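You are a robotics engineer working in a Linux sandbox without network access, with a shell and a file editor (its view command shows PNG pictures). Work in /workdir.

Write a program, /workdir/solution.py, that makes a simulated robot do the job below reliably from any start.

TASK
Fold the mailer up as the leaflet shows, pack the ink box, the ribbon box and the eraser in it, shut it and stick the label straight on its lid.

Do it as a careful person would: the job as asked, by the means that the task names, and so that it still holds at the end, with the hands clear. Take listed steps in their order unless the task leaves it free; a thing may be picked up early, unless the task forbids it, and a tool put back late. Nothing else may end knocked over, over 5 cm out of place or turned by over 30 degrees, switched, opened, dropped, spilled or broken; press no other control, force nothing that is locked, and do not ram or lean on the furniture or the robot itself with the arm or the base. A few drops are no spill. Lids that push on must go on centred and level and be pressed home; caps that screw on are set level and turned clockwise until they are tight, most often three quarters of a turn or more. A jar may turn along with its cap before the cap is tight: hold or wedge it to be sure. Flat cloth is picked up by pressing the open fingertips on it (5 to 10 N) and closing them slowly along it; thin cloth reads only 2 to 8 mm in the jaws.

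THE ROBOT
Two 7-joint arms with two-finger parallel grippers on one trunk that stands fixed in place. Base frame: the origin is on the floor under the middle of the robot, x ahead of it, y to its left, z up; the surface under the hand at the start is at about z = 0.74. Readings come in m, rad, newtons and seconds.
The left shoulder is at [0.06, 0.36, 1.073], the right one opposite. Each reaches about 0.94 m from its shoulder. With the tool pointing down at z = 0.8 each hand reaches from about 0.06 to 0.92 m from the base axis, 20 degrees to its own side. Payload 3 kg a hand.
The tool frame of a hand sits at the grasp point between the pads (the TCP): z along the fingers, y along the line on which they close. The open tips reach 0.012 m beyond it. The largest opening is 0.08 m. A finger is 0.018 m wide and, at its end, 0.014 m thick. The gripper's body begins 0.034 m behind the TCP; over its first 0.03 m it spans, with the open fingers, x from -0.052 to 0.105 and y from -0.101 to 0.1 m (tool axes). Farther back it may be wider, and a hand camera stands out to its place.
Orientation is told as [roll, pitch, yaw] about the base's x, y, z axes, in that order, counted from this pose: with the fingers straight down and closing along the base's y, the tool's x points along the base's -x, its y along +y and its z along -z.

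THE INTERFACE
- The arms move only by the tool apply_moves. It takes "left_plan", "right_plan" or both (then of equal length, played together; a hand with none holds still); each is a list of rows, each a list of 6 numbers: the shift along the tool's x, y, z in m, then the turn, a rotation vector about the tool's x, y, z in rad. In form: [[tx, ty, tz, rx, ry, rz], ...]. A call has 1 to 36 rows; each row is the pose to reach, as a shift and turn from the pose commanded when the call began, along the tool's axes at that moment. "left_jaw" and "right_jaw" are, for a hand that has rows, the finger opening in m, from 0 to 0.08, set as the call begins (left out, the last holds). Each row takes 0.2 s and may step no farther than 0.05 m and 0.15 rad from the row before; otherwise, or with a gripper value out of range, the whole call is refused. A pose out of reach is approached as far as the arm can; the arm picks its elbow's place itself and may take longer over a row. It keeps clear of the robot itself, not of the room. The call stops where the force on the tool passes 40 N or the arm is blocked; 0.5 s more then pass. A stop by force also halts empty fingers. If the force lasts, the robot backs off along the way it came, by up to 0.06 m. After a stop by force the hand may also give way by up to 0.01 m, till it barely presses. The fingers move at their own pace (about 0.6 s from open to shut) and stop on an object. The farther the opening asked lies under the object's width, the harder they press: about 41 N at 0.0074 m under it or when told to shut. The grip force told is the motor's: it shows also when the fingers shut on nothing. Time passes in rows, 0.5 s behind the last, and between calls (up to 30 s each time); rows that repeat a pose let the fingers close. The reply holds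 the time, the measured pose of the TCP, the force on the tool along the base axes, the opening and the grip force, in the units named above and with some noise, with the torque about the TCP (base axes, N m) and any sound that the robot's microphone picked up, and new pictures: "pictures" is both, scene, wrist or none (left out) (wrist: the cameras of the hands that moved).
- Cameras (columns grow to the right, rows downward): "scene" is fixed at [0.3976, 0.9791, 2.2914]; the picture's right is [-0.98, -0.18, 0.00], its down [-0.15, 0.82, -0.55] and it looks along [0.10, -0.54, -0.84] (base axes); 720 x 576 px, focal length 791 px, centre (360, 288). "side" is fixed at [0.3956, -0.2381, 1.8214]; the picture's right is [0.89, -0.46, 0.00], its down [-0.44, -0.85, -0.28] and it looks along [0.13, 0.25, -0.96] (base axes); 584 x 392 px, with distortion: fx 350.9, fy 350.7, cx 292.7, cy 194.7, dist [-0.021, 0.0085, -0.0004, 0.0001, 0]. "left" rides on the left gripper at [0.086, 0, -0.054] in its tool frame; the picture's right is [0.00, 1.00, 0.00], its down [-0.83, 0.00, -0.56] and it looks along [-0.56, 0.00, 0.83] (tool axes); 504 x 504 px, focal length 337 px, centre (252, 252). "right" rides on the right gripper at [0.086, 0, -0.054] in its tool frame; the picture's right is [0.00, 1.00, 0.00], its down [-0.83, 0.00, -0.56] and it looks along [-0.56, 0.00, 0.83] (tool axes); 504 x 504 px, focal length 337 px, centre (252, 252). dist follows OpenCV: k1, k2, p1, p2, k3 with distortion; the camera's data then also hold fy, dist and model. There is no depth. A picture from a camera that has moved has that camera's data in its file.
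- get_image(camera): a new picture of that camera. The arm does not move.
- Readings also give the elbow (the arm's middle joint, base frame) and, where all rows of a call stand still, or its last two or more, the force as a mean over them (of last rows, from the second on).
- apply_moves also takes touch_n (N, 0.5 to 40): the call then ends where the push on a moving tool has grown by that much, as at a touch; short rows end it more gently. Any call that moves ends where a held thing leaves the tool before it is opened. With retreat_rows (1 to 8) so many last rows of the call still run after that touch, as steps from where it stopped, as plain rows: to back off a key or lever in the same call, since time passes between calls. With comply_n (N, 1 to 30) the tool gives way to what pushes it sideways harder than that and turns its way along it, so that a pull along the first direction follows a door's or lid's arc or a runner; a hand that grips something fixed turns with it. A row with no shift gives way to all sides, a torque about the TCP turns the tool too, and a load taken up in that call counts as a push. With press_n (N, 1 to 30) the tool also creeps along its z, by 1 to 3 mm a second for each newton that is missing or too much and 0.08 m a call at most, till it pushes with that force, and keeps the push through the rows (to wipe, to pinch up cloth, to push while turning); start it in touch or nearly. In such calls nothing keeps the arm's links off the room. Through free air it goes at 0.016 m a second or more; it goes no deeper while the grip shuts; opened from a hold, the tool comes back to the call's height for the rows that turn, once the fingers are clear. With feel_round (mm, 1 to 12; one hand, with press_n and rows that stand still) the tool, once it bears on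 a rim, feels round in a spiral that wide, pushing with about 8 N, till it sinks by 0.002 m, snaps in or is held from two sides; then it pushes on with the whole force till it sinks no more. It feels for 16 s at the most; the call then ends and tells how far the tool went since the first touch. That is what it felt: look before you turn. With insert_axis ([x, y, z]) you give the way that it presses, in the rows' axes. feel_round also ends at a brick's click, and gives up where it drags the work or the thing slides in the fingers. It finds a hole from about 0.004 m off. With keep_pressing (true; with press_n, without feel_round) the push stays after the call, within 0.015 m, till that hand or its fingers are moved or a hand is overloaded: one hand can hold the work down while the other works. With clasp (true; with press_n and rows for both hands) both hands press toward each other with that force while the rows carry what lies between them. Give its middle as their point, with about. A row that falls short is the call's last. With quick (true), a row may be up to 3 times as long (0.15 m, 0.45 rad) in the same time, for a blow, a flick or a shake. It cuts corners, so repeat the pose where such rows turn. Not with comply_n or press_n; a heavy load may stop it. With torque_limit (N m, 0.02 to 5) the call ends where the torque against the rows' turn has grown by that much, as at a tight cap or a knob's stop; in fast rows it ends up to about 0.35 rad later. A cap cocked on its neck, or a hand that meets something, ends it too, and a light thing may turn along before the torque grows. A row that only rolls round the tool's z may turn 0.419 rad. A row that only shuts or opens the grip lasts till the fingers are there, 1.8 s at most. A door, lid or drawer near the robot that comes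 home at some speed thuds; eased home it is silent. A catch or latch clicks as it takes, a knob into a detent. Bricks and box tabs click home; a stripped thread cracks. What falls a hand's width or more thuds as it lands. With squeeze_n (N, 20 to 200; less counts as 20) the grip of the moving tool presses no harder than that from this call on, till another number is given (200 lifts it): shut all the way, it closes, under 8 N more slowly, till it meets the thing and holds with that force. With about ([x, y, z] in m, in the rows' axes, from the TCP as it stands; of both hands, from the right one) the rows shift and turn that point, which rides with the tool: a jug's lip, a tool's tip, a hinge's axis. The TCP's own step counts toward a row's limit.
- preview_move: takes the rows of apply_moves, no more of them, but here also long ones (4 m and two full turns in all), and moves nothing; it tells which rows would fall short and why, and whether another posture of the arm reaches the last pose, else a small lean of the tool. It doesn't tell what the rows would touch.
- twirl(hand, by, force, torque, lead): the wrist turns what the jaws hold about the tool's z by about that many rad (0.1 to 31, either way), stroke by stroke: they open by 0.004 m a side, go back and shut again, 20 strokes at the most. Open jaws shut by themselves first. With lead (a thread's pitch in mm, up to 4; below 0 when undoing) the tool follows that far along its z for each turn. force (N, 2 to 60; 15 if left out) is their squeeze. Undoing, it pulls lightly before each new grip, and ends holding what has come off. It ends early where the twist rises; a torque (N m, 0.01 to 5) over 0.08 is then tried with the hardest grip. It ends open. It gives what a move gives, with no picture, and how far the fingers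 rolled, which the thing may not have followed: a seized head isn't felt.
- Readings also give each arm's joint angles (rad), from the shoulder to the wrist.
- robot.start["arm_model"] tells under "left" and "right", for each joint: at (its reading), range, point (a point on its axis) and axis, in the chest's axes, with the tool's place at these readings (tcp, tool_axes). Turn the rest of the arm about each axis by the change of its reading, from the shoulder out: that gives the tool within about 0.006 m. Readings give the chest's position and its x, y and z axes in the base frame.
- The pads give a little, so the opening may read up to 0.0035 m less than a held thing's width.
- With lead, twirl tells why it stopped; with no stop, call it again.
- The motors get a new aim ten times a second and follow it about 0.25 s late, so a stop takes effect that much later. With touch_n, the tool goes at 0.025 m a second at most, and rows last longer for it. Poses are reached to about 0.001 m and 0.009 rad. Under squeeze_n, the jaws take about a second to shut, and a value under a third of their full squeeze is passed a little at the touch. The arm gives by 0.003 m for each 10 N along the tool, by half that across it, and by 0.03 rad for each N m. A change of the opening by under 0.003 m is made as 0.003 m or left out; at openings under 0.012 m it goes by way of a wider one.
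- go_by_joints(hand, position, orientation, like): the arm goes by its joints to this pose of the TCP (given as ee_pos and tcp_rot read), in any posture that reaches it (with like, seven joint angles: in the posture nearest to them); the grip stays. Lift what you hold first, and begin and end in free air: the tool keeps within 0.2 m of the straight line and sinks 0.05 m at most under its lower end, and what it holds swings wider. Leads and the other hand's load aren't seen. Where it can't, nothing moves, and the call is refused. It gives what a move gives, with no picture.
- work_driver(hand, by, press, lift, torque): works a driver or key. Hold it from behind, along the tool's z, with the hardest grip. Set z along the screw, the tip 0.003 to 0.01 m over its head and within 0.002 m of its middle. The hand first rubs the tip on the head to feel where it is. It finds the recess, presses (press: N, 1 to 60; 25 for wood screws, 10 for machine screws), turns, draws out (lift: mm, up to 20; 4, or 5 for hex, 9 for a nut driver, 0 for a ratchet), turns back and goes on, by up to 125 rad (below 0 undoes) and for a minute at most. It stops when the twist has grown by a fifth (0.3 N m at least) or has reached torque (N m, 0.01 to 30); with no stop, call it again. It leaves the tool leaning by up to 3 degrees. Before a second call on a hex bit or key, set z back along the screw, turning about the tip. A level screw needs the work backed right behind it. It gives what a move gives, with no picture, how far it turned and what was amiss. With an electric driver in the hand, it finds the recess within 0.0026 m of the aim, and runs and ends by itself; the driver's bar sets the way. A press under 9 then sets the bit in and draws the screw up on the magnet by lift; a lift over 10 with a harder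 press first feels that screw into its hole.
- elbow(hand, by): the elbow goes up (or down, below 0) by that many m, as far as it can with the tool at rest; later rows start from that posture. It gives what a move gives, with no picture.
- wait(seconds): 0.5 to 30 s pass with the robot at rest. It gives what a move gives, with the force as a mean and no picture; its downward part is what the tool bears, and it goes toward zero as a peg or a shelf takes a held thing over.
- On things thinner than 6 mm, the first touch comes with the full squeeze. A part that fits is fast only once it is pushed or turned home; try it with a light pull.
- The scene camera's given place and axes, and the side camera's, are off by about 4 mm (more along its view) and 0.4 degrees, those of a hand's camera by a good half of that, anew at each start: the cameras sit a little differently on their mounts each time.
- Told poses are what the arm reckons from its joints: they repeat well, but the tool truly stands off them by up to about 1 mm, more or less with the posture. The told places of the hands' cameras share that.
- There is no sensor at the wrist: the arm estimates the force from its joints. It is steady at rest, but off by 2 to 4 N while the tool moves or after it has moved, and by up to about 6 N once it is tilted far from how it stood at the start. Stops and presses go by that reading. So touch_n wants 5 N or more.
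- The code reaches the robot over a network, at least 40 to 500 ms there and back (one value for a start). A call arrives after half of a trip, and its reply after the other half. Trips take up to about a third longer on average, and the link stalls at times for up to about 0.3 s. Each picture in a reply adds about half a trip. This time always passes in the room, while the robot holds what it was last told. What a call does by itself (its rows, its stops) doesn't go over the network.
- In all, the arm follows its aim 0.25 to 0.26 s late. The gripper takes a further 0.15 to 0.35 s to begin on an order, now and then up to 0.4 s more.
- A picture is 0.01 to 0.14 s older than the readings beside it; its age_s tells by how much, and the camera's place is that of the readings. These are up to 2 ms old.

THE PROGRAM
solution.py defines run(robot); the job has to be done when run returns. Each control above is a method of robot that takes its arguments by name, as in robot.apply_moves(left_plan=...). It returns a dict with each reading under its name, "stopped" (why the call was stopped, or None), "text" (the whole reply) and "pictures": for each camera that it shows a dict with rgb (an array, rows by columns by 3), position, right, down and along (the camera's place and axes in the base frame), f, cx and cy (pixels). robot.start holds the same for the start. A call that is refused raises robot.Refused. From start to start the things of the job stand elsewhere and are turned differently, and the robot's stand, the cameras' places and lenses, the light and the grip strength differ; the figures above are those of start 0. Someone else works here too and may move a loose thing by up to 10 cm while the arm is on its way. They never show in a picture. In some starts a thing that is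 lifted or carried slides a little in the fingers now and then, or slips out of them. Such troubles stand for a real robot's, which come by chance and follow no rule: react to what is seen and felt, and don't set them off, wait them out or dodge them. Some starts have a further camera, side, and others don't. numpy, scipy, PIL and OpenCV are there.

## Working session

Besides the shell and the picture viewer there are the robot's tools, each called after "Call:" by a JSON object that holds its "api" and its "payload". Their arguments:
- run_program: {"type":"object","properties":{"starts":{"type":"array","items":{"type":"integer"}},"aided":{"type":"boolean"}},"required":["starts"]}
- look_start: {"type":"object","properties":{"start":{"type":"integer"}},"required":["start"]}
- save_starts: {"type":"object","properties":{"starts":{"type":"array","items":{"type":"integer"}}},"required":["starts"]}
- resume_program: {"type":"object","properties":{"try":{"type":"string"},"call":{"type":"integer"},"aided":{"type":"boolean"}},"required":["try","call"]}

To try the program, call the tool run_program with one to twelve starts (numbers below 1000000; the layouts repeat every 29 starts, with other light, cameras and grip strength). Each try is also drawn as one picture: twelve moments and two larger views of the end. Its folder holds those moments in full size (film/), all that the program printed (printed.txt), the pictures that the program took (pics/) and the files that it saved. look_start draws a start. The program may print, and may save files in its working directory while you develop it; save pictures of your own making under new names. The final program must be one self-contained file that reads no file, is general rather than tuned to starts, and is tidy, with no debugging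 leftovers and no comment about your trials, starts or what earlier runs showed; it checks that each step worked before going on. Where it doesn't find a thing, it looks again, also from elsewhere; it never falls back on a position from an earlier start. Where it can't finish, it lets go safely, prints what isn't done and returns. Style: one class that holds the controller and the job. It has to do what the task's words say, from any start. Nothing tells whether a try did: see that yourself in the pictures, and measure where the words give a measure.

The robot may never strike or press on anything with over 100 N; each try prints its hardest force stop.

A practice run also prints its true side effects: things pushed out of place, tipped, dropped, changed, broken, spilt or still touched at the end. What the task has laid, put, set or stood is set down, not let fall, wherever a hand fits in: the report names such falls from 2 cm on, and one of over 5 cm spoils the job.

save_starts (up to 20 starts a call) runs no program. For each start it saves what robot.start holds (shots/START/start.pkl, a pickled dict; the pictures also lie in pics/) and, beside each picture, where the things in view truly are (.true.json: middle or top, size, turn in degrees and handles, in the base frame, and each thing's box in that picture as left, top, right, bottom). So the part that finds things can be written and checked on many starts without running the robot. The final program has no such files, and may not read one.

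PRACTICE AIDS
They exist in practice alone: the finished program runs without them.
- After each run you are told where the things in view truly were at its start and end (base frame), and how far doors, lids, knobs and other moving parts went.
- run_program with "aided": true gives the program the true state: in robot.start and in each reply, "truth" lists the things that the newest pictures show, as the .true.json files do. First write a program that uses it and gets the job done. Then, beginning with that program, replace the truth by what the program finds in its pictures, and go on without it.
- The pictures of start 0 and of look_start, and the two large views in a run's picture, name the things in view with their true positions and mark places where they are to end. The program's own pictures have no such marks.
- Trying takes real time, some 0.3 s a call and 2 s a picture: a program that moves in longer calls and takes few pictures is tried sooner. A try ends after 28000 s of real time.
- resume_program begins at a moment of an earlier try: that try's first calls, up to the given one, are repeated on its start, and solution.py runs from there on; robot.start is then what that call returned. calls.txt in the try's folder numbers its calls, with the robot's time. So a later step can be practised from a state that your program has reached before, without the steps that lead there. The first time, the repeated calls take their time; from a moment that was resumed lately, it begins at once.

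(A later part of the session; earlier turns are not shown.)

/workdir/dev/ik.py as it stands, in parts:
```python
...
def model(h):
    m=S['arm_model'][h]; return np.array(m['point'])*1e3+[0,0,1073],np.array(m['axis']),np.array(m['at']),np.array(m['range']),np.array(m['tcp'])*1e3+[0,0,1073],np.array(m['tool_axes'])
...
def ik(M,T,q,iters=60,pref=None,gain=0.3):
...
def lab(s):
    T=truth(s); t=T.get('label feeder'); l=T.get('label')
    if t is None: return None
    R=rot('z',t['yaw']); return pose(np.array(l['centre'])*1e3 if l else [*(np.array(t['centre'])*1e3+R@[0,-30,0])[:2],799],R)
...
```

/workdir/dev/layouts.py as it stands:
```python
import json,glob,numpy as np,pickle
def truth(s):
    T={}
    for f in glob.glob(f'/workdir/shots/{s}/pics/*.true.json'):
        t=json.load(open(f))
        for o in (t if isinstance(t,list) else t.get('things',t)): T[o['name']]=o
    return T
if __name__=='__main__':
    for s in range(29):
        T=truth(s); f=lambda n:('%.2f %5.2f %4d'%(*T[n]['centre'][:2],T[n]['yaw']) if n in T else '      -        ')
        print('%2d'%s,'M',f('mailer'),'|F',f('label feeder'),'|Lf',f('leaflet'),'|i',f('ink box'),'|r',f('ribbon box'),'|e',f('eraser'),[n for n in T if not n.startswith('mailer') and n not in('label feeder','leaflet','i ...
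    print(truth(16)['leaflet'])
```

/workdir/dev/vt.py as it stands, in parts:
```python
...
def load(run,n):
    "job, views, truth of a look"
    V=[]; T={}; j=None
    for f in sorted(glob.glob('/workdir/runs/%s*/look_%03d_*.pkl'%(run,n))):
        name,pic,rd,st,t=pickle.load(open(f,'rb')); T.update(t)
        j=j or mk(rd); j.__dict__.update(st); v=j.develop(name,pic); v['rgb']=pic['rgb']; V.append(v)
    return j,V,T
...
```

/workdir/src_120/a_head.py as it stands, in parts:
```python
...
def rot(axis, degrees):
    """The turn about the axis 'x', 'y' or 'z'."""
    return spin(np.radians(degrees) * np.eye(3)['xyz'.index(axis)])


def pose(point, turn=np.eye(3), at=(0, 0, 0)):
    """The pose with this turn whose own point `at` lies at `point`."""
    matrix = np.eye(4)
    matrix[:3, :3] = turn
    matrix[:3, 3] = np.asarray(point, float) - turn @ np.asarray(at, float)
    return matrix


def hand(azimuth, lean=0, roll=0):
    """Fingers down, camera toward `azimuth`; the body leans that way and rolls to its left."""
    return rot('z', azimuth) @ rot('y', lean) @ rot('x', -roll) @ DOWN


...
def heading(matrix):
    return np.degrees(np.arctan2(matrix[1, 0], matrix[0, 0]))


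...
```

```bash
cd /workdir; sed -n '545,580p' runs/121_start120/log.txt | sed -E 's/ (back|front|lid|tuck|[LR](be|fe|i|o|r|w))=[0-9]+//g' | cut -c1-200; sed -n '562,592p' runs/120_start120/calls.txt | tr '\n' ';'; ls runs/120_start120/pics | grep '^5[5-9].*png\|^6[0-5].*png' | tr '\n' ' '; python3 - <<'EOF'
import pickle,glob
for r in ('121_start121','117_start34','117_start63','117_start55'):
    f=sorted(glob.glob(f'runs/{r}/state_*.pkl'),key=lambda s:int(s.split('_')[-1][:-4]))
    for g in f[3:6]:
        S=pickle.load(open(g,'rb')); print(g,S['base'][:2,3].round())
EOF
grep -h 'fold_ears L' runs/117_start34/log.txt runs/117_start63/log.txt | cut -c1-190
```

```text
[544] 1284s travel.straighten R(144.3,40.6,245.9) F(-1,0,3) o79.8 q0.2,0.1,0.8 M(-1,-1,1 y1 t0)
[545] 1286s travel.glide R(144.3,39.7,246.2) F(-1,-0,2) o79.8 q0.2,0.1,0.8 M(-1,-1,1 y1 t0)
[546] 1287s watch.look L(-144.6,40.1,246.3) F(-1,1,0) o80.0 q0.0,0.0,0.8 R(144.3,39.7,246.1) F(-1,-0,2) o79.8 q0.2,0.1,0.8 M(-1,-1,1 y1 t0)
[547] 1291s travel.glide L(-372.7,118.8,300.5) F(-1,2,-0) o80.0 q-0.1,-0.0,1.0 M(-0,0,1 y-0 t0) LAB(4,-0,0 y1 t0)
[548] 1292s travel.straighten L(-372.0,118.6,300.0) F(-1,2,-1) o80.0 q0.1,0.1,1.0 M(-0,0,1 y-0 t0) LAB(4,-0,0 y1 t0)
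[549] 1294s travel.glide L(-372.1,119.6,299.9) F(-0,1,-1) o80.0 q0.1,0.1,1.0 M(-0,0,1 y-0 t0) LAB(4,-0,0 y1 t0)
[550] 1297s travel.glide R(385.1,-42.4,211.8) F(-2,1,1) o79.8 q0.1,0.0,1.1 M(-0,0,1 y-0 t0) LAB(4,-0,0 y1 t0)
[551] 1298s travel.glide R(385.0,-42.2,211.8) F(-2,1,1) o79.8 q0.1,0.0,1.1 M(-0,0,1 y-0 t0) LAB(4,-0,0 y1 t0)
[552] 1300s find_label.look R(385.0,-42.2,211.8) F(-2,1,1) o79.8 q0.1,0.0,1.1 M(-0,0,1 y-0 t0) LAB(4,-0,0 y1 t0)
[553] 1303s travel.glide R(334.3,145.9,229.3) F(-1,-2,1) o23.7 q0.0,-0.0,0.8 M(-0,0,1 y-0 t0) LAB(1,0,0 y0 t0)
[554] 1305s travel.glide R(334.5,145.5,229.4) F(-1,-2,2) o23.7 q0.0,-0.0,0.8 M(-0,0,1 y-0 t0) LAB(1,0,0 y0 t0)
[555] 0s choose_grip.<genexpr>
[556] 1306s travel.glide R(333.5,145.7,230.3) F(-1,-1,0) o23.7 q0.0,0.0,0.8 M(-0,0,1 y-0 t0) LAB(1,0,0 y0 t0)
[557] 0s choose_grip.<genexpr>
[558] 1312s travel.glide R(333.6,145.8,230.1) F(1,-2,0) o23.7 q0.1,-0.0,0.8 M(-0,0,1 y-0 t0) LAB(1,0,0 y0 t0)
[559] 1314s travel.glide R(333.7,145.8,230.2) F(1,-1,0) o23.7 q0.1,-0.0,0.8 M(-0,0,1 y-0 t0) LAB(1,0,0 y0 t0)
[560] 1315s travel.glide R(333.6,145.8,230.2) F(1,-1,0) o23.7 q0.1,-0.0,0.8 M(-0,0,1 y-0 t0) LAB(1,0,0 y0 t0)
[561] 0s choose_grip.<genexpr>
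[562] 0s choose_grip.<genexpr>
[563] 1321s attempt.peel_label R(390.3,-59.8,124.5) F(0,-2,2) o23.7 q0.4,2.4,0.1 M(-0,0,1 y-0 t0) LAB(1,0,0 y0 t0)
[564] 1322s peel_label.settle R(390.6,-76.6,84.3) F(-0,-1,2) o23.7 q0.6,2.7,0.2 M(-0,0,1 y-0 t0) LAB(1,0,0 y0 t0)
[565] 1326s attempt.peel_label R(389.9,-63.3,68.7) F(0,-1,-1) o23.7 q0.0,2.8,0.2 M(-0,0,1 y-0 t0) LAB(-0,1,6 y0 t0)
[566] 1328s attempt.peel_label R(389.9,-63.4,68.8) F(1,-1,2) o0.2 q0.0,2.8,0.2 M(-0,0,1 y-0 t0) LAB(1,0,13 y0 t2)
[567] 1332s attempt.peel_label R(389.9,-74.4,149.5) F(-1,0,-0) o0.2 q-0.2,2.6,-0.1 M(-0,0,1 y-0 t0) LAB(0,-26,70 y0 t64)
[568] 1334s attempt.peel_label R(389.4,-55.4,199.7) F(0,-1,-1) o0.2 q-0.4,2.6,-0.3 M(-0,0,1 y-0 t0) LAB(388,-46,179 y4 t64)
[569] 1338s persist.label_held R(20.5,-20.7,174.2) F(0,-1,1) o0.5 q2.2,2.5,-0.4 M(-0,0,1 y-0 t0) LAB(21,-7,156 y1 t54)
[570] 1340s label_held.settle R(20.4,-11.1,139.2) F(-2,-1,2) o0.2 q2.2,2.6,-0.3 M(-0,0,1 y-0 t0) LAB(21,2,121 y1 t54)
[571] 1345s travel.glide L(-255.8,108.5,247.4) F(-1,3,-1) o80.0 q-0.1,0.0,1.0 M(-0,0,1 y-0 t0) LAB(21,3,121 y1 t54)
[572] 1346s travel.glide L(-251.5,108.6,245.4) F(0,2,1) o80.0 q-0.1,0.0,1.0 M(-0,0,1 y-0 t0) LAB(21,3,121 y1 t54)
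[573] 1348s travel.straighten L(-250.8,108.5,245.3) F(-1,2,1) o80.0 q0.1,0.1,1.0 M(-0,0,1 y-0 t0) LAB(21,2,121 y1 t54)
[574] 1351s travel.glide L(19.8,89.2,245.6) F(-1,1,1) o80.0 q0.3,0.1,1.1 M(-0,0,1 y-0 t0) LAB(21,3,121 y1 t54)
[575] 1352s label_held.look L(19.7,89.2,245.7) F(-1,1,1) o80.0 q0.3,0.1,1.1 M(-0,0,1 y-0 t0) LAB(21,3,121 y1 t54)
[576] 1354s attempt.lay_label L(19.4,74.9,129.4) F(-1,0,-1) o20.0 q0.4,0.2,1.3 M(-0,0,1 y-0 t0) LAB(21,3,121 y1 t54)
[577] 1360s attempt.lay_label R(18.3,-18.3,74.9) F(0,-3,2) o0.5 q2.3,2.6,-0.2 M(-0,0,1 y-0 t0) LAB(19,6,74 y-0 t15)
[578] 1361s attempt.lay_label R(18.3,-18.1,71.6) F(1,-2,2) o0.2 q2.3,2.6,-0.2 M(-0,0,1 y-0 t0) LAB(19,6,72 y-0 t13)
[579] 1364s attempt.lay_label L(19.8,26.9,69.9) F(-2,1,-0) o20.0 q0.4,0.2,1.1 M(-0,0,1 y-0 t0) LAB(19,6,72 y-0 t13)
562 1330.4 s apply_moves;563 1331.4 s apply_moves;564 1335.3 s apply_moves;565 1336.8 s apply_moves;566 1337.2 s preview_move;567 1338.6 s apply_moves;568 1339.0 s preview_move;569 1344.3 s apply_moves;570 1345.8 s apply_moves;571 1347.2 s apply_moves;572 1347.6 s preview_move;573 1349.0 s apply_moves;574 1349.4 s preview_move;575 1349.8 s preview_move;576 1354.2 s apply_moves;577 1356.1 s apply_moves;578 1359.6 s apply_moves;579 1362.1 s apply_moves;580 1365.3 s apply_moves;581 1367.4 s apply_moves;582 1369.9 s apply_moves;583 1371.3 s apply_moves;584 1374.8 s apply_moves;585 1376.3 s apply_moves;586 1377.3 s apply_moves;587 1379.8 s apply_moves;588 1381.3 s apply_moves;589 1383.1 s apply_moves;590 1384.6 s apply_moves;591 1385.7 s apply_moves;592 1388.1 s apply_moves;589_left.png 589_right.png 606_left.png 606_right.png 618_left.png 618_right.png 624_right.png 648_right.png 653_left.png 653_right.png 659_left.png 659_right.png runs/121_start121/state_122.pkl [368. 149.]
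runs/121_start121/state_163.pkl [368. 149.]
runs/121_start121/state_186.pkl [371. 149.]
runs/117_start34/state_123.pkl [373. 145.]
runs/117_start34/state_164.pkl [373. 145.]
runs/117_start34/state_187.pkl [374. 145.]
runs/117_start63/state_125.pkl [378. 144.]
runs/117_start63/state_165.pkl [378. 144.]
runs/117_start63/state_188.pkl [380. 144.]
runs/117_start55/state_122.pkl [412. 170.]
runs/117_start55/state_166.pkl [411. 172.]
runs/117_start55/state_187.pkl [413. 172.]
[195] 389s attempt.fold_ears L(-120.8,59.8,23.5) F(-1,-1,1) o49.6 q-0.1,1.4,0.5 M(0,-0,2 y-0 t0) Rfe=-15
[196] 394s attempt.fold_ears L(-42.2,34.1,20.1) F(-1,-3,0) o49.6 q-0.3,0.9,0.1 M(0,-0,2 y-0 t0) back=62 front=87 Lbe=148 lid=14 Rfe=-15
[197] 394s attempt.fold_ears L(-42.3,34.1,20.2) F(-0,-3,1) o49.6 q-0.3,0.9,0.1 M(0,-0,2 y-0 t0) back=62 front=87 Lbe=147 lid=14 Rfe=-15
[198] 397s attempt.fold_ears L(-89.6,-5.0,89.8) F(1,-1,0) o49.6 q-1.8,0.7,0.1 M(0,-0,2 y-0 t0) Lbe=78 Lfe=-15 Rfe=-15
[199] 400s attempt.fold_ears L(-91.4,-59.8,20.0) F(0,-1,1) o69.6 q-1.0,1.6,0.4 M(0,-0,2 y-0 t0) front=87 Lbe=78 Lfe=-15 Rfe=-15
[200] 405s attempt.fold_ears L(-30.0,-26.0,20.4) F(-1,0,1) o69.6 q-1.0,1.4,0.4 M(0,-0,2 y-0 t0) back=62 front=83 Lbe=78 Lfe=147 Rfe=-15
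[201] 408s attempt.fold_ears L(-70.7,-22.3,90.2) F(-1,-0,-1) o69.6 q-1.6,1.0,0.5 M(0,-0,2 y-0 t0) front=79 Lbe=78 Lfe=76 Rfe=-15
[196] 406s attempt.fold_ears L(-121.1,61.1,24.0) F(0,0,-2) o49.8 q-0.0,1.3,0.5 M(0,-1,2 y0 t0) Lbe=-1 Rbe=-1 Rfe=-15
[197] 411s attempt.fold_ears L(-42.7,34.8,20.5) F(-0,-2,-1) o49.9 q-0.3,0.9,0.1 M(0,-1,1 y0 t0) back=61 front=87 Lbe=148 lid=16 Rbe=-1 Rfe=-15
[198] 412s attempt.fold_ears L(-42.6,34.7,20.6) F(-0,-2,-1) o49.9 q-0.3,0.9,0.1 M(0,-1,1 y0 t0) back=61 front=87 Lbe=148 lid=16 Rbe=-1 Rfe=-15
[199] 414s attempt.fold_ears L(-90.3,-5.1,90.7) F(0,1,-2) o49.8 q-1.8,0.6,0.1 M(0,-1,2 y0 t0) Lbe=79 Lfe=-15 Rbe=-1 Rfe=-15
[200] 417s attempt.fold_ears L(-91.4,-59.3,20.9) F(1,0,0) o69.8 q-1.0,1.5,0.4 M(0,-1,2 y0 t0) front=87 Lbe=79 Lfe=-15 Rbe=-1 Rfe=-15
[201] 422s attempt.fold_ears L(-30.0,-25.2,20.9) F(-1,2,-1) o69.8 q-0.9,1.3,0.4 M(0,-0,1 y-1 t0) back=61 front=84 Lbe=79 Lfe=146 Rbe=-1 Rfe=-15
[202] 425s attempt.fold_ears L(-71.3,-21.7,90.2) F(-0,1,-1) o69.8 q-1.6,1.0,0.5 M(0,-0,2 y0 t0) front=80 Lbe=79 Lfe=76 Rbe=-1 Rfe=-15
```

```bash
cd /workdir; ls runs/120_start120/pics | grep png | sed 's/.png//' | tr '\n' ' ' | tail -c 900; echo; cat runs/120_start120/pics/624_right.json | head -c 600; cat dev/mont.py | head -20; ls runs/120_start120/film
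```

```text
106_left 106_right 113_left 113_right 130_left 130_right 136_left 136_right 143_left 147_left 154_right 159_right 164_left 164_right 201_left 201_right 246_left 246_right 270_left 270_right 295_left 295_right 319_left 319_right 384_left 384_right 441_left 441_right 448_left 461_left 466_left 479_left 494_right 504_right 514_right 526_right 537_right 546_left 546_right 589_left 589_right 606_left 606_right 618_left 618_right 624_right 648_right 653_left 653_right 659_left 659_right 664_right 668_left 668_right 674_left 674_right 679_right 684_left 684_right 689_left 689_right 694_right 697_right 702_left 702_right 707_left 707_right 712_right 718_left 718_right 724_left 724_right 730_right 735_left 735_right 740_left 740_right 745_right 748_right 753_left 753_right 758_left 758_right 764_right 769_left 769_right 775_left 775_right 781_right 786_left 786_right 791_left 791_right 796_right 
{"position": [0.3195, -0.3649, 1.0422], "right": [0.0024, 1.0, 0.0021], "down": [0.9693, -0.0028, 0.2458], "along": [0.2458, 0.0014, -0.9693], "f": 337.1, "cx": 252.0, "cy": 252.0, "age_s": 0.047}import sys,glob,os
from PIL import Image,ImageDraw
# usage: mont.py pattern cols width [run]
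runs=sorted(glob.glob('/workdir/runs/*'),key=lambda p:int(os.path.basename(p).split('_')[0]))
d=runs[-1] if len(sys.argv)<5 else [r for r in runs if os.path.basename(r).startswith(sys.argv[4])][0]
fs=[]
for p in sys.argv[1].split(','): fs+=sorted(glob.glob(d+'/'+p+'.png'))
fs=[f for f in fs if '/000_' not in f]
n=int(sys.argv[2]); w=int(sys.argv[3]); ims=[Image.open(f).convert('RGB') for f in fs]
h=max(int(w*i.height/i.width) for i in ims)
W=Image.new('RGB',(w*n,h*((len(ims)+n-1)//n)))
for k,(f,i) in enumerate(zip(fs,ims)):
    i=i.resize((w,int(w*i.height/i.width)),Image.LANCZOS); ImageDraw.Draw(i).text((3,3),os.path.basename(f),fill=(255,255,0)); W.paste(i,(w*(k%n),h*(k//n)))
W.save('/workdir/tmp/a.png'); print(d,len(fs))
00_0s.png
01_48s.png
02_98s.png
03_143s.png
04_234s.png
05_367s.png
06_574s.png
07_755s.png
08_933s.png
09_1090s.png
10_1347s.png
11_1642s.png
```

```bash
cd /workdir; python3 dev/mont.py 'pics/618_right,pics/624_right,pics/648_right,pics/653_right,pics/659_right,pics/664_right' 3 400 120_start120; cat > solution.py <<'EOF'
def run(robot):
    print(robot.start['text'])
EOF
```

```text
/workdir/runs/120_start120 6
```

View /workdir/tmp/a.png

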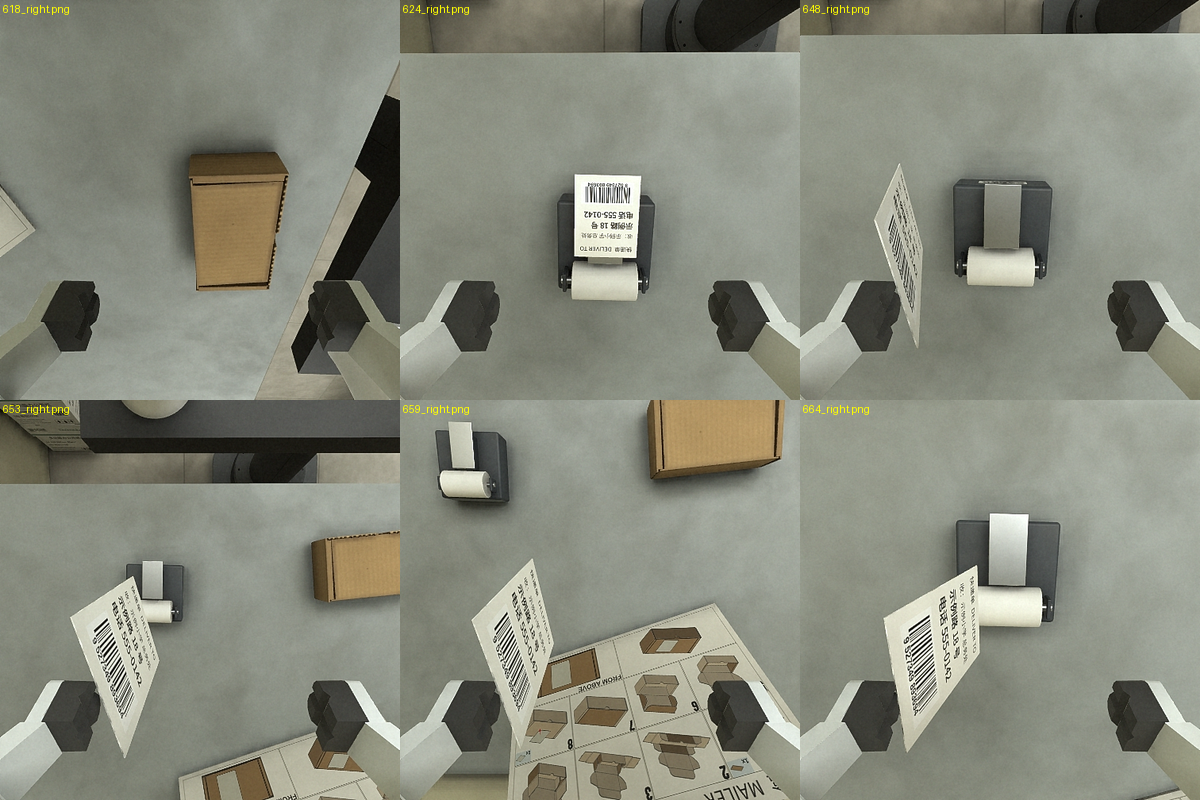

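Call:
{"api": "resume_program", "payload": {"try": "120_start120", "call": 581, "aided": true}}

```text
start 120: the program ran to its end; ended at 1368 s after 0 calls; force stops 0; side effects: mo label is still touched; picture: runs/122_start120/film.png
truly, at the start (base frame, m): mailer middle [0.413, -0.049, 0.741], turned 19.0 degrees; ink box middle [0.361, 0.313, 0.749], turned -81.0 degrees; mailer inside top [0.412, -0.045, 0.743], turned 19.0 degrees; ribbon box middle [0.539, 0.192, 0.748], turned 159.0 degrees; eraser middle [0.341, -0.247, 0.748], turned -28.0 degrees; label middle [0.38, -0.369, 0.799], turned -82.0 degrees; mailer right lid wing middle [0.458, 0.135, 0.741], turned to 0.0 degrees (shut 90.0, open 0.0); mailer right back ear middle [0.494, 0.062, 0.741], turned to 0.0 degrees (shut 90.0, open 0.0); mailer right inner wall middle [0.588, 0.012, 0.741], turned to -0.0 degrees (shut 90.0, open 0.0); mailer tuck flap middle [0.337, 0.171, 0.741], turned to -0.0 degrees (shut 90.0, open 0.0); label feeder middle [0.417, -0.364, 0.775], turned -82.0 degrees; mailer right wall top middle [0.559, 0.002, 0.741], turned to -0.0 degrees (shut 90.0, open 0.0); mailer lid middle [0.361, 0.101, 0.741], turned to -0.0 degrees (shut 90.0, open 0.0); mailer right outer wall middle [0.529, -0.009, 0.741], turned to -0.0 degrees (shut 90.0, open 0.0); mailer back wall middle [0.387, 0.027, 0.741], turned to -0.0 degrees (shut 90.0, open 0.0); mailer right front ear middle [0.545, -0.086, 0.741], turned to -0.0 degrees (shut 90.0, open 0.0)
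truly, at the end (base frame, m): mailer middle [0.39, 0.025, 0.741], turned -84.0 degrees; ink box middle [0.388, 0.069, 0.752], turned 5.0 degrees; mailer inside top [0.394, 0.025, 0.743], turned -84.0 degrees; ribbon box middle [0.395, -0.017, 0.751], turned -175.0 degrees; eraser middle [0.399, 0.021, 0.751], turned 6.0 degrees; label middle [0.377, -0.359, 0.832], turned -90.0 degrees; label feeder middle [0.435, -0.361, 0.775], turned -92.0 degrees; mailer right wall top middle [0.399, -0.065, 0.799], turned to 87.4 degrees (shut 90.0, open 0.0); mailer right front ear middle [0.369, -0.068, 0.769], turned to 89.4 degrees (shut 90.0, open 0.0); mailer right outer wall middle [0.399, -0.069, 0.77], turned to 89.5 degrees (shut 90.0, open 0.0); mailer right inner wall middle [0.398, -0.061, 0.771], turned to 91.9 degrees (shut 90.0, open 0.0); mailer right lid wing middle [0.399, -0.056, 0.775], turned to 91.5 degrees (shut 90.0, open 0.0); mailer right back ear middle [0.427, -0.062, 0.768], turned to 89.4 degrees (shut 90.0, open 0.0); mailer left wall top middle [0.381, 0.114, 0.799], turned to 87.5 degrees (shut 90.0, open 0.0); mailer lid middle [0.39, 0.025, 0.796], turned to 91.5 degrees (shut 90.0, open 0.0); mailer front wall middle [0.338, 0.019, 0.77], turned to 89.3 degrees (shut 90.0, open 0.0)
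truly, parts that move: mailer right lid wing turns from 90 (shut) to 0 (open) degrees: 0 at the start, -0.3 to 172 on the way, 91.5 at the end; mailer right back ear turns from 90 (shut) to 0 (open) degrees: 0 at the start, -1.4 to 147.6 on the way, 89.4 at the end; mailer right inner wall turns from 90 (shut) to 0 (open) degrees: -0 at the start, -0.1 to 154.5 on the way, 91.9 at the end; mailer tuck flap turns from 90 (shut) to 0 (open) degrees: -0 at the start, -2.5 to 111.9 on the way, 88 at the end; mailer right wall top turns from 90 (shut) to 0 (open) degrees: -0 at the start, -0.5 to 90.3 on the way, 87.4 at the end; mailer lid turns from 90 (shut) to 0 (open) degrees: -0 at the start, -58.2 to 91.5 on the way, 91.5 at the end; mailer right outer wall turns from 90 (shut) to 0 (open) degrees: -0 at the start, -0.1 to 90.5 on the way, 89.5 at the end; mailer back wall turns from 90 (shut) to 0 (open) degrees: -0 at the start, -0 to 91.3 on the way, 91.1 at the end
clock: 1367.4
left_ee_pos: [0.4796, 0.4045, 1.0523]
left_tcp_rot: [0.005, 0.002, 0.007]
left_wrist_force: [1.7, 1.6, 0.1]
left_mean force: [1.69, 1.62, 0.16]
left_moment: [-0.12, 0.15, 0.06]
left_opening: 0.0798
left_grasp_force: 0.0
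left_joint angles: [-0.26, -0.361, 0.148, 2.499, 0.056, 1.0, -0.145]
left_elbow: [0.0289, 0.3389, 1.397]
right_ee_pos: [0.3591, -0.3652, 0.8743]
right_tcp_rot: [0.578, 0.534, -1.279]
right_wrist_force: [0.2, -1.6, 0.1]
right_mean force: [0.17, -1.65, 0.07]
right_moment: [0.07, 0.14, 0.01]
right_opening: 0.0205
right_grasp_force: 0.0
right_joint angles: [-0.346, -0.276, 0.108, 3.03, 1.525, 0.73, -0.173]
right_elbow: [0.0559, -0.3489, 1.399]
right joints allow a turn about the tool's z of: [2.094, -3.316]
chest position: [-0.0, -0.0002, 1.0729]
chest axes: [[1.0, 0.0, 0.0], [0.0, 1.0, 0.0], [0.0, 0.0, 1.0]]
```

```bash
cd /workdir; cp dev/final_120.py solution.py; python3 - <<'EOF'
import glob,re,pickle,numpy as np
rows={}
for r in sorted(glob.glob('runs/1[012][0-9]_*')):
    try: M=open(r+'/marks.txt').read(); L=open(r+'/log.txt').read().split('\n')
    except: continue
    g=re.findall(r'\[(\d+)\] \d+s grip (\S+ \S+ \S+)',M)
    if not g: continue
    st=int(r.split('start')[1]); n=g[0][0]
    S=pickle.load(open(f'{r}/state_{n}.pkl','rb')); lab=S['label']
    q=[re.search(r' q(\S+)',l).group(1) for l in L if re.search(r'peel_label',l) and ' R(' in l][:6]
    q2=[re.search(r' q(\S+)',l).group(1) for l in L if re.search(r'lay_label',l) and ' R(' in l][:1]
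    rows.setdefault(st%29,[]).append(f"{r[5:]:14s} lab {lab[:2,3].round()} {np.degrees(np.arctan2(lab[1,0],lab[0,0])):.0f} base {S['base'][:2,3].round()} grip {g[0][1]:10s} {q[0]} | {q[3] if len(q)>3 else ''} | {q[-1]} || {q2}")
for k in sorted(rows): print(k,rows[k][-1])
S=pickle.load(open(glob.glob('shots/*/start.pkl')[0],'rb'))
print([j['range'] for j in S['arm_model']['right']['joints']] if 'joints' in S['arm_model']['right'] else S['arm_model']['right'])
EOF
cat dev/ik.py | head -60; cat dev/fk.py | head -30
```

```text
0 117_start58    lab [ 637. -273.] -115 base [500.  71.] grip 0 0 4      0.3,-1.3,0.4 | 0.3,-1.5,0.4 | 0.4,-0.9,0.4 || ['0.5,-1.8,0.7']
1 117_start59    lab [ 532. -258.] -121 base [394.  76.] grip 0 0 4      0.2,-1.3,0.4 | 0.2,-1.6,0.4 | 0.2,-0.9,0.4 || ['0.7,-1.8,0.8']
2 113_start31    lab [ 376. -294.] -88 base [373.  95.] grip 0 0 4      -0.2,-2.4,0.1 | -0.4,-2.8,0.2 | 0.5,-2.2,-0.4 || ['1.9,-2.1,-0.5']
3 116_start32    lab [ 744. -152.] -110 base [545. 159.] grip 0 0 4      0.5,-1.2,0.6 | 0.4,-1.3,0.6 | 0.6,-1.0,0.7 || ['-0.0,-1.5,0.4']
4 121_start120   lab [ 380. -368.] -82 base [390.  22.] grip 180 0 4    0.4,2.4,0.1 | 0.0,2.8,0.2 | -0.4,2.6,-0.3 || ['2.3,2.6,-0.2']
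5 118_start34    lab [ 559. -168.] -73 base [386. 167.] grip 0 0 4      0.1,0.5,-0.2 | 0.2,0.4,-0.4 | -1.5,0.4,0.0 || ['-0.0,-1.4,0.6']
6 116_start35    lab [ 485. -345.] -122 base [488. 184.] grip 0 0 4      -0.0,-1.5,0.2 | 0.0,-1.9,0.3 | -0.1,-1.0,0.3 || ['0.1,-1.4,0.6']
7 116_start36    lab [ 450. -319.] -118 base [398.  46.] grip 0 0 4      0.4,-1.6,0.2 | 0.4,-2.0,0.3 | 0.1,-0.8,0.3 || ['0.8,-1.9,0.8']
8 115_start37    lab [ 633. -239.] -61 base [467. 106.] grip 0 0 4      0.3,1.1,0.0 | 0.1,1.7,0.0 | 0.0,1.1,0.1 || ['-0.0,-1.6,0.5']
9 113_start38    lab [ 546. -303.] -92 base [480.  62.] grip 0 0 4      0.5,-1.9,0.1 | 0.6,-2.2,0.2 | 0.3,-0.5,0.0 || ['0.3,-1.8,0.6']
10 116_start39    lab [ 694. -199.] -120 base [499. 120.] grip 0 0 4      0.5,-1.2,0.6 | 0.4,-1.3,0.6 | 0.6,-1.0,0.7 || ['0.3,-1.6,0.6']
11 116_start40    lab [ 698. -285.] -116 base [507.  34.] grip 0 0 4      0.2,-1.1,0.4 | 0.2,-1.3,0.3 | 0.3,-0.9,0.4 || ['0.3,-1.8,0.5']
12 115_start41    lab [ 501. -293.] -63 base [491. 116.] grip 0 0 4      -0.3,1.9,0.1 | -1.2,2.1,0.6 | -1.9,1.5,0.6 || ['-0.3,-1.6,0.3']
13 116_start42    lab [ 553. -317.] -121 base [454.  73.] grip 0 0 4      0.3,-1.4,0.3 | 0.2,-1.7,0.3 | 0.3,-0.9,0.3 || ['0.5,-1.7,0.7']
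14 116_start72    lab [ 548. -191.] -124 base [446. 153.] grip 0 0 4      0.4,-1.2,0.5 | 0.4,-1.4,0.5 | 0.5,-0.8,0.6 || ['0.5,-1.7,0.7']
15 115_start44    lab [ 681. -295.] -112 base [502.  36.] grip 0 0 4      0.2,-1.2,0.3 | 0.1,-1.4,0.2 | 0.3,-0.9,0.4 || ['0.4,-1.9,0.6']
16 116_start45    lab [ 653. -261.] -79 base [479.  78.] grip 0 0 4      0.1,0.2,-0.1 | 0.1,0.2,-0.2 | 0.0,0.1,0.1 || ['0.3,-1.8,0.6']
17 115_start46    lab [ 530. -308.] -90 base [486.  68.] grip 0 0 4      0.7,-2.0,0.1 | 0.7,-2.2,0.2 | 0.1,-0.5,0.0 || ['0.3,-1.7,0.6']
18 116_start47    lab [ 536. -394.] -76 base [483.  38.] grip 0 0 4      -0.3,1.7,0.1 | -1.1,2.0,0.5 | -0.5,0.6,0.1 || ['0.2,-1.9,0.5']
19 117_start48    lab [ 646. -428.] -75 base [498.  34.] grip 0 0 4      0.2,1.1,0.1 | 0.4,1.4,-0.0 | 0.1,0.7,0.2 || ['0.3,-1.9,0.5']
20 117_start49    lab [ 510. -316.] -57 base [501.  89.] grip 0 0 4      -0.1,1.6,0.2 | 1.2,0.7,-0.4 | 2.5,0.6,0.1 || ['2.6,2.5,-0.4']
21 117_start50    lab [ 482. -416.] -74 base [472.  38.] grip 0 0 4      -0.7,1.8,0.1 | -1.3,2.1,0.8 | -1.9,1.6,0.8 || ['-1.1,1.9,0.3']
22 113_start51    lab [ 378. -410.] -88 base [455.  37.] grip 180 0 4    0.5,2.3,0.1 | 0.7,2.8,0.2 | -0.6,2.2,-0.4 || ['2.3,2.4,-0.1']
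23 117_start52    lab [ 546. -194.] -108 base [473. 169.] grip 0 0 4      0.3,-1.4,0.3 | 0.3,-1.6,0.3 | 0.3,-0.9,0.4 || ['0.5,-1.2,1.2']
24 113_start53    lab [ 518. -308.] -70 base [381.  43.] grip 0 0 4      -0.0,1.9,0.0 | -1.1,2.1,0.5 | -2.0,1.4,0.4 || ['0.4,-1.8,0.6']
25 117_start54    lab [ 593. -371.] -55 base [491.  39.] grip 0 0 4      0.1,1.3,0.3 | 0.9,1.1,-0.1 | 0.9,0.9,0.4 || ['0.7,-1.8,0.8']
26 117_start84    lab [ 522. -169.] -93 base [428. 193.] grip 0 0 4      0.3,-1.5,0.2 | 0.3,-1.9,0.3 | 0.3,-0.9,0.2 || ['0.3,-1.5,0.7']
27 113_start56    lab [ 488. -238.] -106 base [393. 125.] grip 0 0 4      0.2,-1.5,0.2 | 0.3,-1.9,0.3 | 0.2,-0.9,0.3 || ['0.5,-1.7,0.7']
28 117_start57    lab [ 575. -256.] -121 base [498.  92.] grip 0 0 4      0.2,-1.2,0.4 | 0.2,-1.5,0.4 | 0.3,-0.9,0.4 || ['0.3,-1.8,0.5']
{'at': [0.20996, -0.00367, 0.0733, 2.07816, 0.00087, 1.06779, 0.28379], 'range': [[-2.86234, 2.86234], [-1.72788, 1.72788], [-2.86234, 2.86234], [0.10472, 3.03687], [-2.86234, 2.86234], [-0.57596, 3.12414], [-3.64774, 2.07694]], 'point': [[0.06, -0.36, 0.0], [0.06, -0.36, 0.0], [0.0589, -0.3602, 0.316], [0.1381, -0.3372, 0.3163], [0.4992, -0.232, 0.2032], [0.4992, -0.232, 0.2032], [0.5836, -0.2074, 0.0961]], 'axis': [[0.0, 0.0, 1.0], [-0.2085, 0.978, 0.0], [-0.0035, -0.0007, 1.0], [-0.2796, 0.9601, -0.0003], [0.8409, 0.2447, -0.4827], [-0.2791, 0.9602, 0.0005], [-0.0009, 0.0003, -1.0]], 'slides': [False, False, False, False, False, False, False], 'tcp': [0.5836, -0.2074, -0.0039], 'tool_axes': [[-1.0, 0.0009, 0.0009], [0.0009, 1.0, 0.0003], [-0.0009, 0.0003, -1.0]]}
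import sys,pickle,numpy as np
sys.path.insert(0,'/workdir/dev')
exec(open('/workdir/src/a_head.py').read().split('class MailerJob')[0])
from layouts import truth
S=pickle.load(open('/workdir/shots/16/start.pkl','rb'))
def model(h):
    m=S['arm_model'][h]; return np.array(m['point'])*1e3+[0,0,1073],np.array(m['axis']),np.array(m['at']),np.array(m['range']),np.array(m['tcp'])*1e3+[0,0,1073],np.array(m['tool_axes'])
def fkj(M,q):
    P,A,at,rg,tcp,ax=M; R=np.eye(3); t=np.zeros(3); ps=[];as_=[]
    for p0,a0,z,a in zip(P,A,at,q):
        p=R@p0+t; u=R@a0; ps.append(p); as_.append(u); Q=spin(u*(a-z)); R=Q@R; t=Q@(t-p)+p
    Rt=R@ax.T; pt=R@tcp+t+TIP*Rt[:,2]; ps=np.array(ps); as_=np.array(as_)
    return pose(pt,Rt),np.r_[np.cross(as_,pt-ps).T/300,as_.T],ps
def ik(M,T,q,iters=60,pref=None,gain=0.3):
    rg=M[3]; q=np.array(q,float)
    for i in range(iters):
        F,J,ps=fkj(M,q); e=np.r_[(T-F)[:3,3]/300,Rotation.from_matrix(T[:3,:3]@F[:3,:3].T).as_rotvec()]
        Ji=J.T@np.linalg.inv(J@J.T+1e-4*np.eye(6))
        g=np.exp(-(q-rg[:,0])/0.25)-np.exp(-(rg[:,1]-q)/0.25); g[2]-=0.05*q[2]
        if pref is not None: g=pref-q
        d=Ji@e+(gain*(np.eye(7)-Ji@J)@g if i<iters-6 else 0); d*=min(1,0.4/abs(d).max()); q=np.clip(q+d,rg[:,0],rg[:,1])
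    return q,np.linalg.norm(e),min((q-rg[:,0]).min(),(rg[:,1]-q).min()),ps
def lab(s):
    T=truth(s); t=T.get('label feeder'); l=T.get('label')
    if t is None: return None
    R=rot('z',t['yaw']); return pose(np.array(l['centre'])*1e3 if l else [*(np.array(t['centre'])*1e3+R@[0,-30,0])[:2],799],R)
if __name__=='__main__':
    M=model('right'); print(M[3].round(2).tolist()); print(fkj(M,M[2])[0].round(2))
    for s in range(29):
        L=lab(s)
        if L is None: print(s,'?'); continue
        o='%2d (%d,%d) %4d'%(s,L[0,3],L[1,3],heading(L))
        for az,slant in((0,45),(180,45),(0,30),(180,30)):
            T=L@pose([0,-50,0],rot('x',slant)@hand(az))
            o+=' ||'
            for q5 in(-2.3,2.3):
                best=(-1,None)
                for q7 in(-2.5,-.8,1):
                    for q3 in(-.6,.6):
                        q,e,m,ps=ik(M,T,[-q3,.2,q3,2,q5,.4,q7],40)
                        if e<.003 and m>best[0] and q[4]*q5>0: best=(m,q)
                o+=' %.2f[%4.1f %4.1f %4.1f]'%(best[0],best[1][2],best[1][4],best[1][6]) if best[1] is not None else ' '*20
        print(o)
import pickle,numpy as np,json,sys
from scipy.spatial.transform import Rotation as Rot
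def fk(m,q):
    R=np.eye(3); t=np.zeros(3); P=[]
    for p0,a0,at,a in zip(m['point'],m['axis'],m['at'],q):
        p=R@np.array(p0)+t; ax=R@np.array(a0); P.append((p,ax))
        Q=Rot.from_rotvec(ax*(a-at)).as_matrix(); R=Q@R; t=Q@(t-p)+p
    return P,R@np.array(m['tcp'])+t,R
if __name__=='__main__':
    s=pickle.load(open('/workdir/shots/16/start.pkl','rb')); n,ql,qr=json.loads(open(sys.argv[1]).readlines()[-1])
    for h,q in(('left',ql),('right',qr)):
        m=s['arm_model'][h]; P,t,R=fk(m,q); print(h,[np.round(p+s['chest position'],2).tolist() for p,a in P[2:]],np.round(t+s['chest position'],3))
```

```bash
cd /workdir; grep -h ' grip ' runs/*/marks.txt | awk '{print $4,$5,$6}' | sort | uniq -c; grep -l ' grip [0-9]* -' runs/*/marks.txt; cat > /tmp/t.py <<'EOF'
from ik import *
M=model('right')
def path(L,az,lean,slant=28):
    turn=rot('x',slant)@hand(az,lean)
    return [L@pose([0,y,z-59],turn) for y,z in((-38,85),(-38,60),(-23,69),(-34,95),(-34,150))]
for s in (2,4,22,7,20,21,24):
    L=lab(s); print(s,L[:2,3].round(),round(heading(L)))
    for az in (0,180):
        o=' az%3d'%az
        for lean in(-45,-35,-25,0,25,35):
            P=path(L,az,lean); best=(-1,None)
            for q5 in(-2.3,0,2.3):
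              for q3 in(-.6,.6):
                q=[-q3,.2,q3,2.5,q5,.4,-.8+(0 if az==0 else 0)]; ms=[]; qs=[]
                for T in P:
                    q,e,m,ps=ik(M,T,q,30); ms.append(m if e<.003 else -1); qs.append(q)
                    if e>.003: break
                if min(ms)>best[0]: best=(min(ms),qs[2])
            o+=' | %3d: %.2f[%4.1f %4.1f %4.1f]'%(lean,best[0],best[1][2],best[1][4],best[1][5]) if best[1] is not None else ' | %3d:'%lean+' '*21
        print(o,flush=True)
EOF
cd dev; PYTHONPATH=. timeout 550 python3 /tmp/t.py
```

```text
      2 0 -25 4
     57 0 0 4
      2 180 -35 4
      4 180 0 4
runs/108_start10/marks.txt
runs/110_start5/marks.txt
runs/115_start33/marks.txt
runs/117_start52/marks.txtTraceback (most recent call last):
  File "/tmp/t.py", line 1, in <module>
    from ik import *
  File "/workdir/dev/ik.py", line 3, in <module>
    exec(open('/workdir/src/a_head.py').read().split('class MailerJob')[0])
    ~~~~^^^^^^^^^^^^^^^^^^^^^^^^^^^^^^^^^^^^^^^^^^^^^^^^^^^^^^^^^^^^^^^^^^^
  File "<string>", line 9, in <module>
ModuleNotFoundError: No module named 'cv2'
```

```bash
cd /workdir/dev; cp /tmp/t.py t5.py; timeout 560 python3 t5.py; cd ..; for r in 115_start33 117_start52; do grep ' grip \|label' runs/$r/marks.txt | tail -6 | cut -c1-110; grep 'peel_label\|label_held\|lay_label' runs/$r/log.txt | grep ' R(' | sed -E 's/ (back|front|lid|tuck|[LR](be|fe|i|o|r|w))=[0-9]+//g' | cut -c1-170; done
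```

```text
2 [ 375. -295.] -88
 az  0 | -45: 0.10[-0.8 -1.2  0.8] | -35: 0.01[-0.5 -1.5  0.7] | -25: 0.13[-0.8  2.1 -0.2] |   0: 0.02[ 0.1 -2.8  0.2] |  25: 0.10[ 1.0 -2.4  0.2] |  35: 0.16[ 0.9 -2.3  0.0]
 az180 | -45:                      | -35:                      | -25:                      |   0: 0.08[ 1.8  2.5  0.4] |  25: 0.14[-0.8  2.2 -0.2] |  35: 0.01[-0.6  2.4 -0.4]
4 [ 380. -369.] -82
 az  0 | -45:                      | -35:                      | -25: 0.03[ 0.6 -2.2  0.5] |   0: 0.07[-1.8 -2.5  0.4] |  25: 0.14[ 0.8 -2.2 -0.2] |  35: 0.01[ 0.6 -2.3 -0.4]
 az180 | -45: 0.09[ 0.3  1.3  0.9] | -35: 0.01[ 0.4  1.5  0.7] | -25:                      |   0: 0.09[-1.8 -2.6  0.3] |  25: 0.02[ 0.4 -2.2  0.5] |  35: 0.16[-0.9  2.3  0.0]
22 [ 377. -411.] -88
 az  0 | -45:                      | -35:                      | -25: 0.03[ 0.6 -2.3  0.5] |   0: 0.08[-1.8 -2.5  0.4] |  25: 0.12[ 0.8 -2.2 -0.2] |  35:                     
 az180 | -45: 0.11[ 0.3  1.2  0.9] | -35: 0.02[ 0.3  1.4  0.8] | -25:                      |   0: 0.10[-1.8 -2.6  0.3] |  25: 0.02[ 0.4 -2.3  0.5] |  35: 0.15[-0.9  2.3  0.1]
[139] 272s label spot 1.93  M(0,-3,2 y0 t0) 
[587] 1227s label contrast 1.17  M(1,1,1 y0 t0) LAB(3,-5,0 y1 t0) Lbe=89 Lo=90 Lr=88 Rbe=89 Rfe=89 Ri=91 Ro=90
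[600] 1242s grip 180 -35 4  M(1,1,1 y0 t0) LAB(1,-0,0 y0 t0) back=91 Lr=88 Rbe=89 Rfe=89 Ri=91 Ro=90 Rr=88 Rw=
[613] 1277s label contrast 0.49  M(1,1,1 y0 t0) LAB(21,4,116 y1 t59) back=91 front=89 lid=92 Rbe=89 Rfe=89 Ri=
[657] 1368s label contrast 0.92  M(0,0,1 y0 t0) LAB(20,1,58 y-1 t3) back=91 front=89 Lr=88 lid=92 Rfe=89 Ri=92
[657] 1368s label at [19.6  0.1] -1.3  M(0,0,1 y0 t0) LAB(20,1,58 y-1 t3) back=91 front=89 Lr=88 lid=92 Rfe=89
[601] 1247s attempt.peel_label R(384.2,-63.2,126.1) F(-1,3,2) o23.8 q-0.4,1.2,0.7 M(1,1,1 y0 t0) LAB(1,-0,0 y0 t0)
[602] 1249s peel_label.settle R(384.8,-81.1,86.3) F(-1,3,3) o23.8 q-0.4,1.4,0.7 M(1,1,1 y0 t0) LAB(1,-0,0 y0 t0)
[603] 1252s attempt.peel_label R(384.9,-66.8,71.9) F(-0,2,1) o23.8 q-0.4,1.5,0.8 M(1,1,1 y0 t0) LAB(0,1,7 y0 t0)
[604] 1254s attempt.peel_label R(385.0,-66.6,72.5) F(-1,3,3) o0.4 q-0.4,1.5,0.8 M(1,1,1 y0 t0) LAB(1,5,12 y0 t0)
[605] 1258s attempt.peel_label R(385.1,-77.7,151.8) F(0,1,2) o0.4 q0.6,1.3,1.1 M(1,1,1 y0 t0) LAB(1,-22,68 y0 t64)
[606] 1259s attempt.peel_label R(384.7,-58.9,202.5) F(-1,1,1) o0.4 q0.5,1.2,1.2 M(1,1,1 y0 t0) LAB(385,-46,177 y1 t64)
[607] 1262s label_held.straighten R(337.7,142.8,230.2) F(0,1,1) o0.4 q0.2,0.0,0.8 M(1,1,1 y0 t0) LAB(355,142,207 y-7 t90)
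[608] 1266s persist.label_held R(20.1,-20.5,175.5) F(-0,3,2) o0.4 q0.3,2.8,0.2 M(1,1,1 y0 t0) LAB(21,-6,151 y0 t58)
[609] 1267s label_held.settle R(20.3,-10.4,140.3) F(-1,2,2) o0.4 q0.3,2.8,0.3 M(1,1,1 y0 t0) LAB(21,4,116 y1 t59)
[615] 1284s attempt.lay_label R(18.9,-22.0,73.9) F(-1,2,2) o0.4 q-0.7,2.9,0.5 M(0,-0,1 y0 t0) LAB(21,5,72 y-1 t2)
[616] 1285s attempt.lay_label R(19.0,-22.0,74.0) F(-1,2,2) o0.4 q-0.7,2.9,0.5 M(0,-0,1 y0 t0) LAB(21,5,72 y-1 t2)
[620] 1292s lay_label.nudge R(19.1,-22.1,75.8) F(-0,2,1) o6.8 q-0.7,2.9,0.5 M(1,-0,1 y0 t0) LAB(21,4,71 y-1 t12)
[621] 1295s attempt.lay_label R(19.4,-64.7,110.3) F(-0,2,1) o6.8 q-1.3,2.9,0.4 M(1,-1,1 y0 t0) LAB(21,-1,59 y-1 t2)
[522] 1102s label contrast 0.15  M(-1,-0,1 y-0 t0) LAB(-1,7,0 y0 t0) back=91 front=89 Lr=88 lid=92 Rfe=89 Ri=9
[528] 1117s label contrast 0.95  M(-1,-0,1 y-0 t0) LAB(-1,7,0 y0 t0) Lbe=89 Lo=90 Lr=88 Rbe=89 Rfe=89 Ri=93 Ro
[532] 1122s grip 0 -25 4  M(-1,-0,1 y-0 t0) LAB(-0,-1,0 y0 t0) Lbe=89 Lfe=89 Li=91 Lo=90 Lr=88 Lw=103 Rbe=89 R
[545] 1157s label contrast 0.32  M(-1,-0,1 y-0 t0) LAB(23,8,111 y-2 t57) back=91 front=89 Lr=88 lid=92 Rfe=89 
[591] 1252s label contrast 0.80  M(-0,0,1 y-1 t0) LAB(21,-1,58 y-1 t3) back=91 front=89 Lr=88 lid=92 Rfe=89 Ri
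[591] 1252s label at [20.7 -1.3] -0.8  M(-0,0,1 y-1 t0) LAB(21,-1,58 y-1 t3) back=91 front=89 Lr=88 lid=92 Rfe
[510] 1072s attempt.peel_label R(360.1,25.8,125.0) F(1,1,1) o23.7 q0.3,-1.4,0.3 M(-1,-0,1 y-0 t0) LAB(1,-1,0 y0 t1)
[511] 1073s peel_label.settle R(353.5,9.2,84.9) F(1,1,1) o23.7 q0.3,-1.6,0.3 M(-1,-0,1 y-0 t0) LAB(1,-1,0 y0 t1)
[512] 1076s attempt.peel_label R(358.5,23.5,68.7) F(1,-0,-1) o23.7 q0.2,-1.6,0.3 M(-1,-0,1 y-0 t0) LAB(-1,7,0 y0 t0)
[513] 1079s attempt.peel_label R(358.4,23.6,68.7) F(0,-0,-1) o0.0 q0.3,-1.6,0.3 M(-1,-0,1 y-0 t0) LAB(-1,7,0 y0 t0)
[514] 1082s attempt.peel_label R(354.5,13.4,149.4) F(0,-1,-0) o0.0 q0.3,-1.2,0.3 M(-1,-0,1 y-0 t0) LAB(-1,7,0 y0 t0)
[515] 1084s attempt.peel_label R(361.8,31.3,199.6) F(0,-0,0) o0.0 q0.3,-0.9,0.4 M(-1,-0,1 y-0 t0) LAB(-1,7,0 y0 t0)
[516] 1087s label_held.straighten R(474.8,50.5,229.5) F(-0,-1,-0) o0.0 q0.2,0.0,0.8 M(-1,-0,1 y-0 t0) LAB(-1,7,0 y0 t0)
[517] 1091s persist.label_held R(20.3,-22.3,173.9) F(2,1,1) o0.0 q0.4,-1.3,0.7 M(-1,-0,1 y-0 t0) LAB(-1,7,0 y0 t0)
[518] 1092s label_held.settle R(20.2,-12.0,138.3) F(0,1,1) o0.0 q0.4,-1.4,0.7 M(-1,-0,1 y-0 t0) LAB(-1,7,0 y0 t0)
[533] 1126s attempt.peel_label R(362.6,33.3,127.3) F(-0,1,2) o23.7 q0.5,-1.0,1.0 M(-1,-0,1 y-0 t0) LAB(-0,-1,0 y0 t0)
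[534] 1128s peel_label.settle R(355.7,16.9,87.2) F(-0,1,1) o23.7 q0.5,-1.1,0.9 M(-1,-0,1 y-0 t0) LAB(-0,-1,0 y0 t0)
[535] 1131s attempt.peel_label R(361.6,30.9,70.1) F(-1,0,0) o23.7 q0.4,-1.2,0.9 M(-1,-0,1 y-0 t0) LAB(-0,4,5 y0 t7)
[536] 1133s attempt.peel_label R(360.7,33.1,75.5) F(-0,2,10) o0.5 q0.4,-1.2,0.9 M(-1,-0,1 y-0 t0) LAB(-1,-4,24 y-1 t59)
[537] 1137s attempt.peel_label R(357.7,20.0,151.7) F(-1,1,-0) o0.4 q0.5,-1.0,1.0 M(-1,-0,1 y-0 t0) LAB(3,-20,63 y-2 t64)
[538] 1139s attempt.peel_label R(364.7,38.3,201.6) F(-1,-0,-0) o0.4 q0.5,-0.9,1.0 M(-1,-0,1 y-0 t0) LAB(372,50,172 y-24 t64)
[539] 1141s label_held.straighten R(474.2,50.4,229.9) F(-1,-0,-2) o0.4 q0.3,0.0,0.8 M(-1,-0,1 y-0 t0) LAB(463,51,200 y-4 t90)
[540] 1146s persist.label_held R(20.1,-20.7,173.1) F(-1,1,1) o0.4 q0.5,-1.1,1.3 M(-1,-0,1 y-0 t0) LAB(22,-3,146 y-2 t58)
[541] 1147s label_held.settle R(20.6,-9.5,138.7) F(0,0,1) o0.4 q0.5,-1.1,1.3 M(-1,-0,1 y-0 t0) LAB(23,8,111 y-2 t57)
[547] 1164s attempt.lay_label R(20.2,-27.7,73.6) F(1,1,2) o0.4 q0.5,-1.2,1.2 M(-1,-2,1 y-0 t0) LAB(21,2,69 y-0 t5)
[548] 1165s attempt.lay_label R(20.2,-27.8,73.8) F(0,1,2) o0.4 q0.5,-1.2,1.2 M(-1,-2,1 y-0 t0) LAB(21,2,69 y-0 t4)
[552] 1172s lay_label.nudge R(20.4,-27.5,75.6) F(0,1,1) o6.8 q0.5,-1.2,1.2 M(-1,-2,1 y-0 t0) LAB(20,1,69 y-0 t1)
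[553] 1175s attempt.lay_label R(20.0,-69.1,111.1) F(0,1,1) o6.8 q0.5,-1.2,1.2 M(-1,-2,1 y-0 t0) LAB(21,-3,59 y-0 t2)Traceback (most recent call last):
  File "/workdir/dev/t5.py", line 7, in <module>
    L=lab(s); print(s,L[:2,3].round(),round(heading(L)))
                      ~^^^^^^
TypeError: 'NoneType' object is not subscriptable
```

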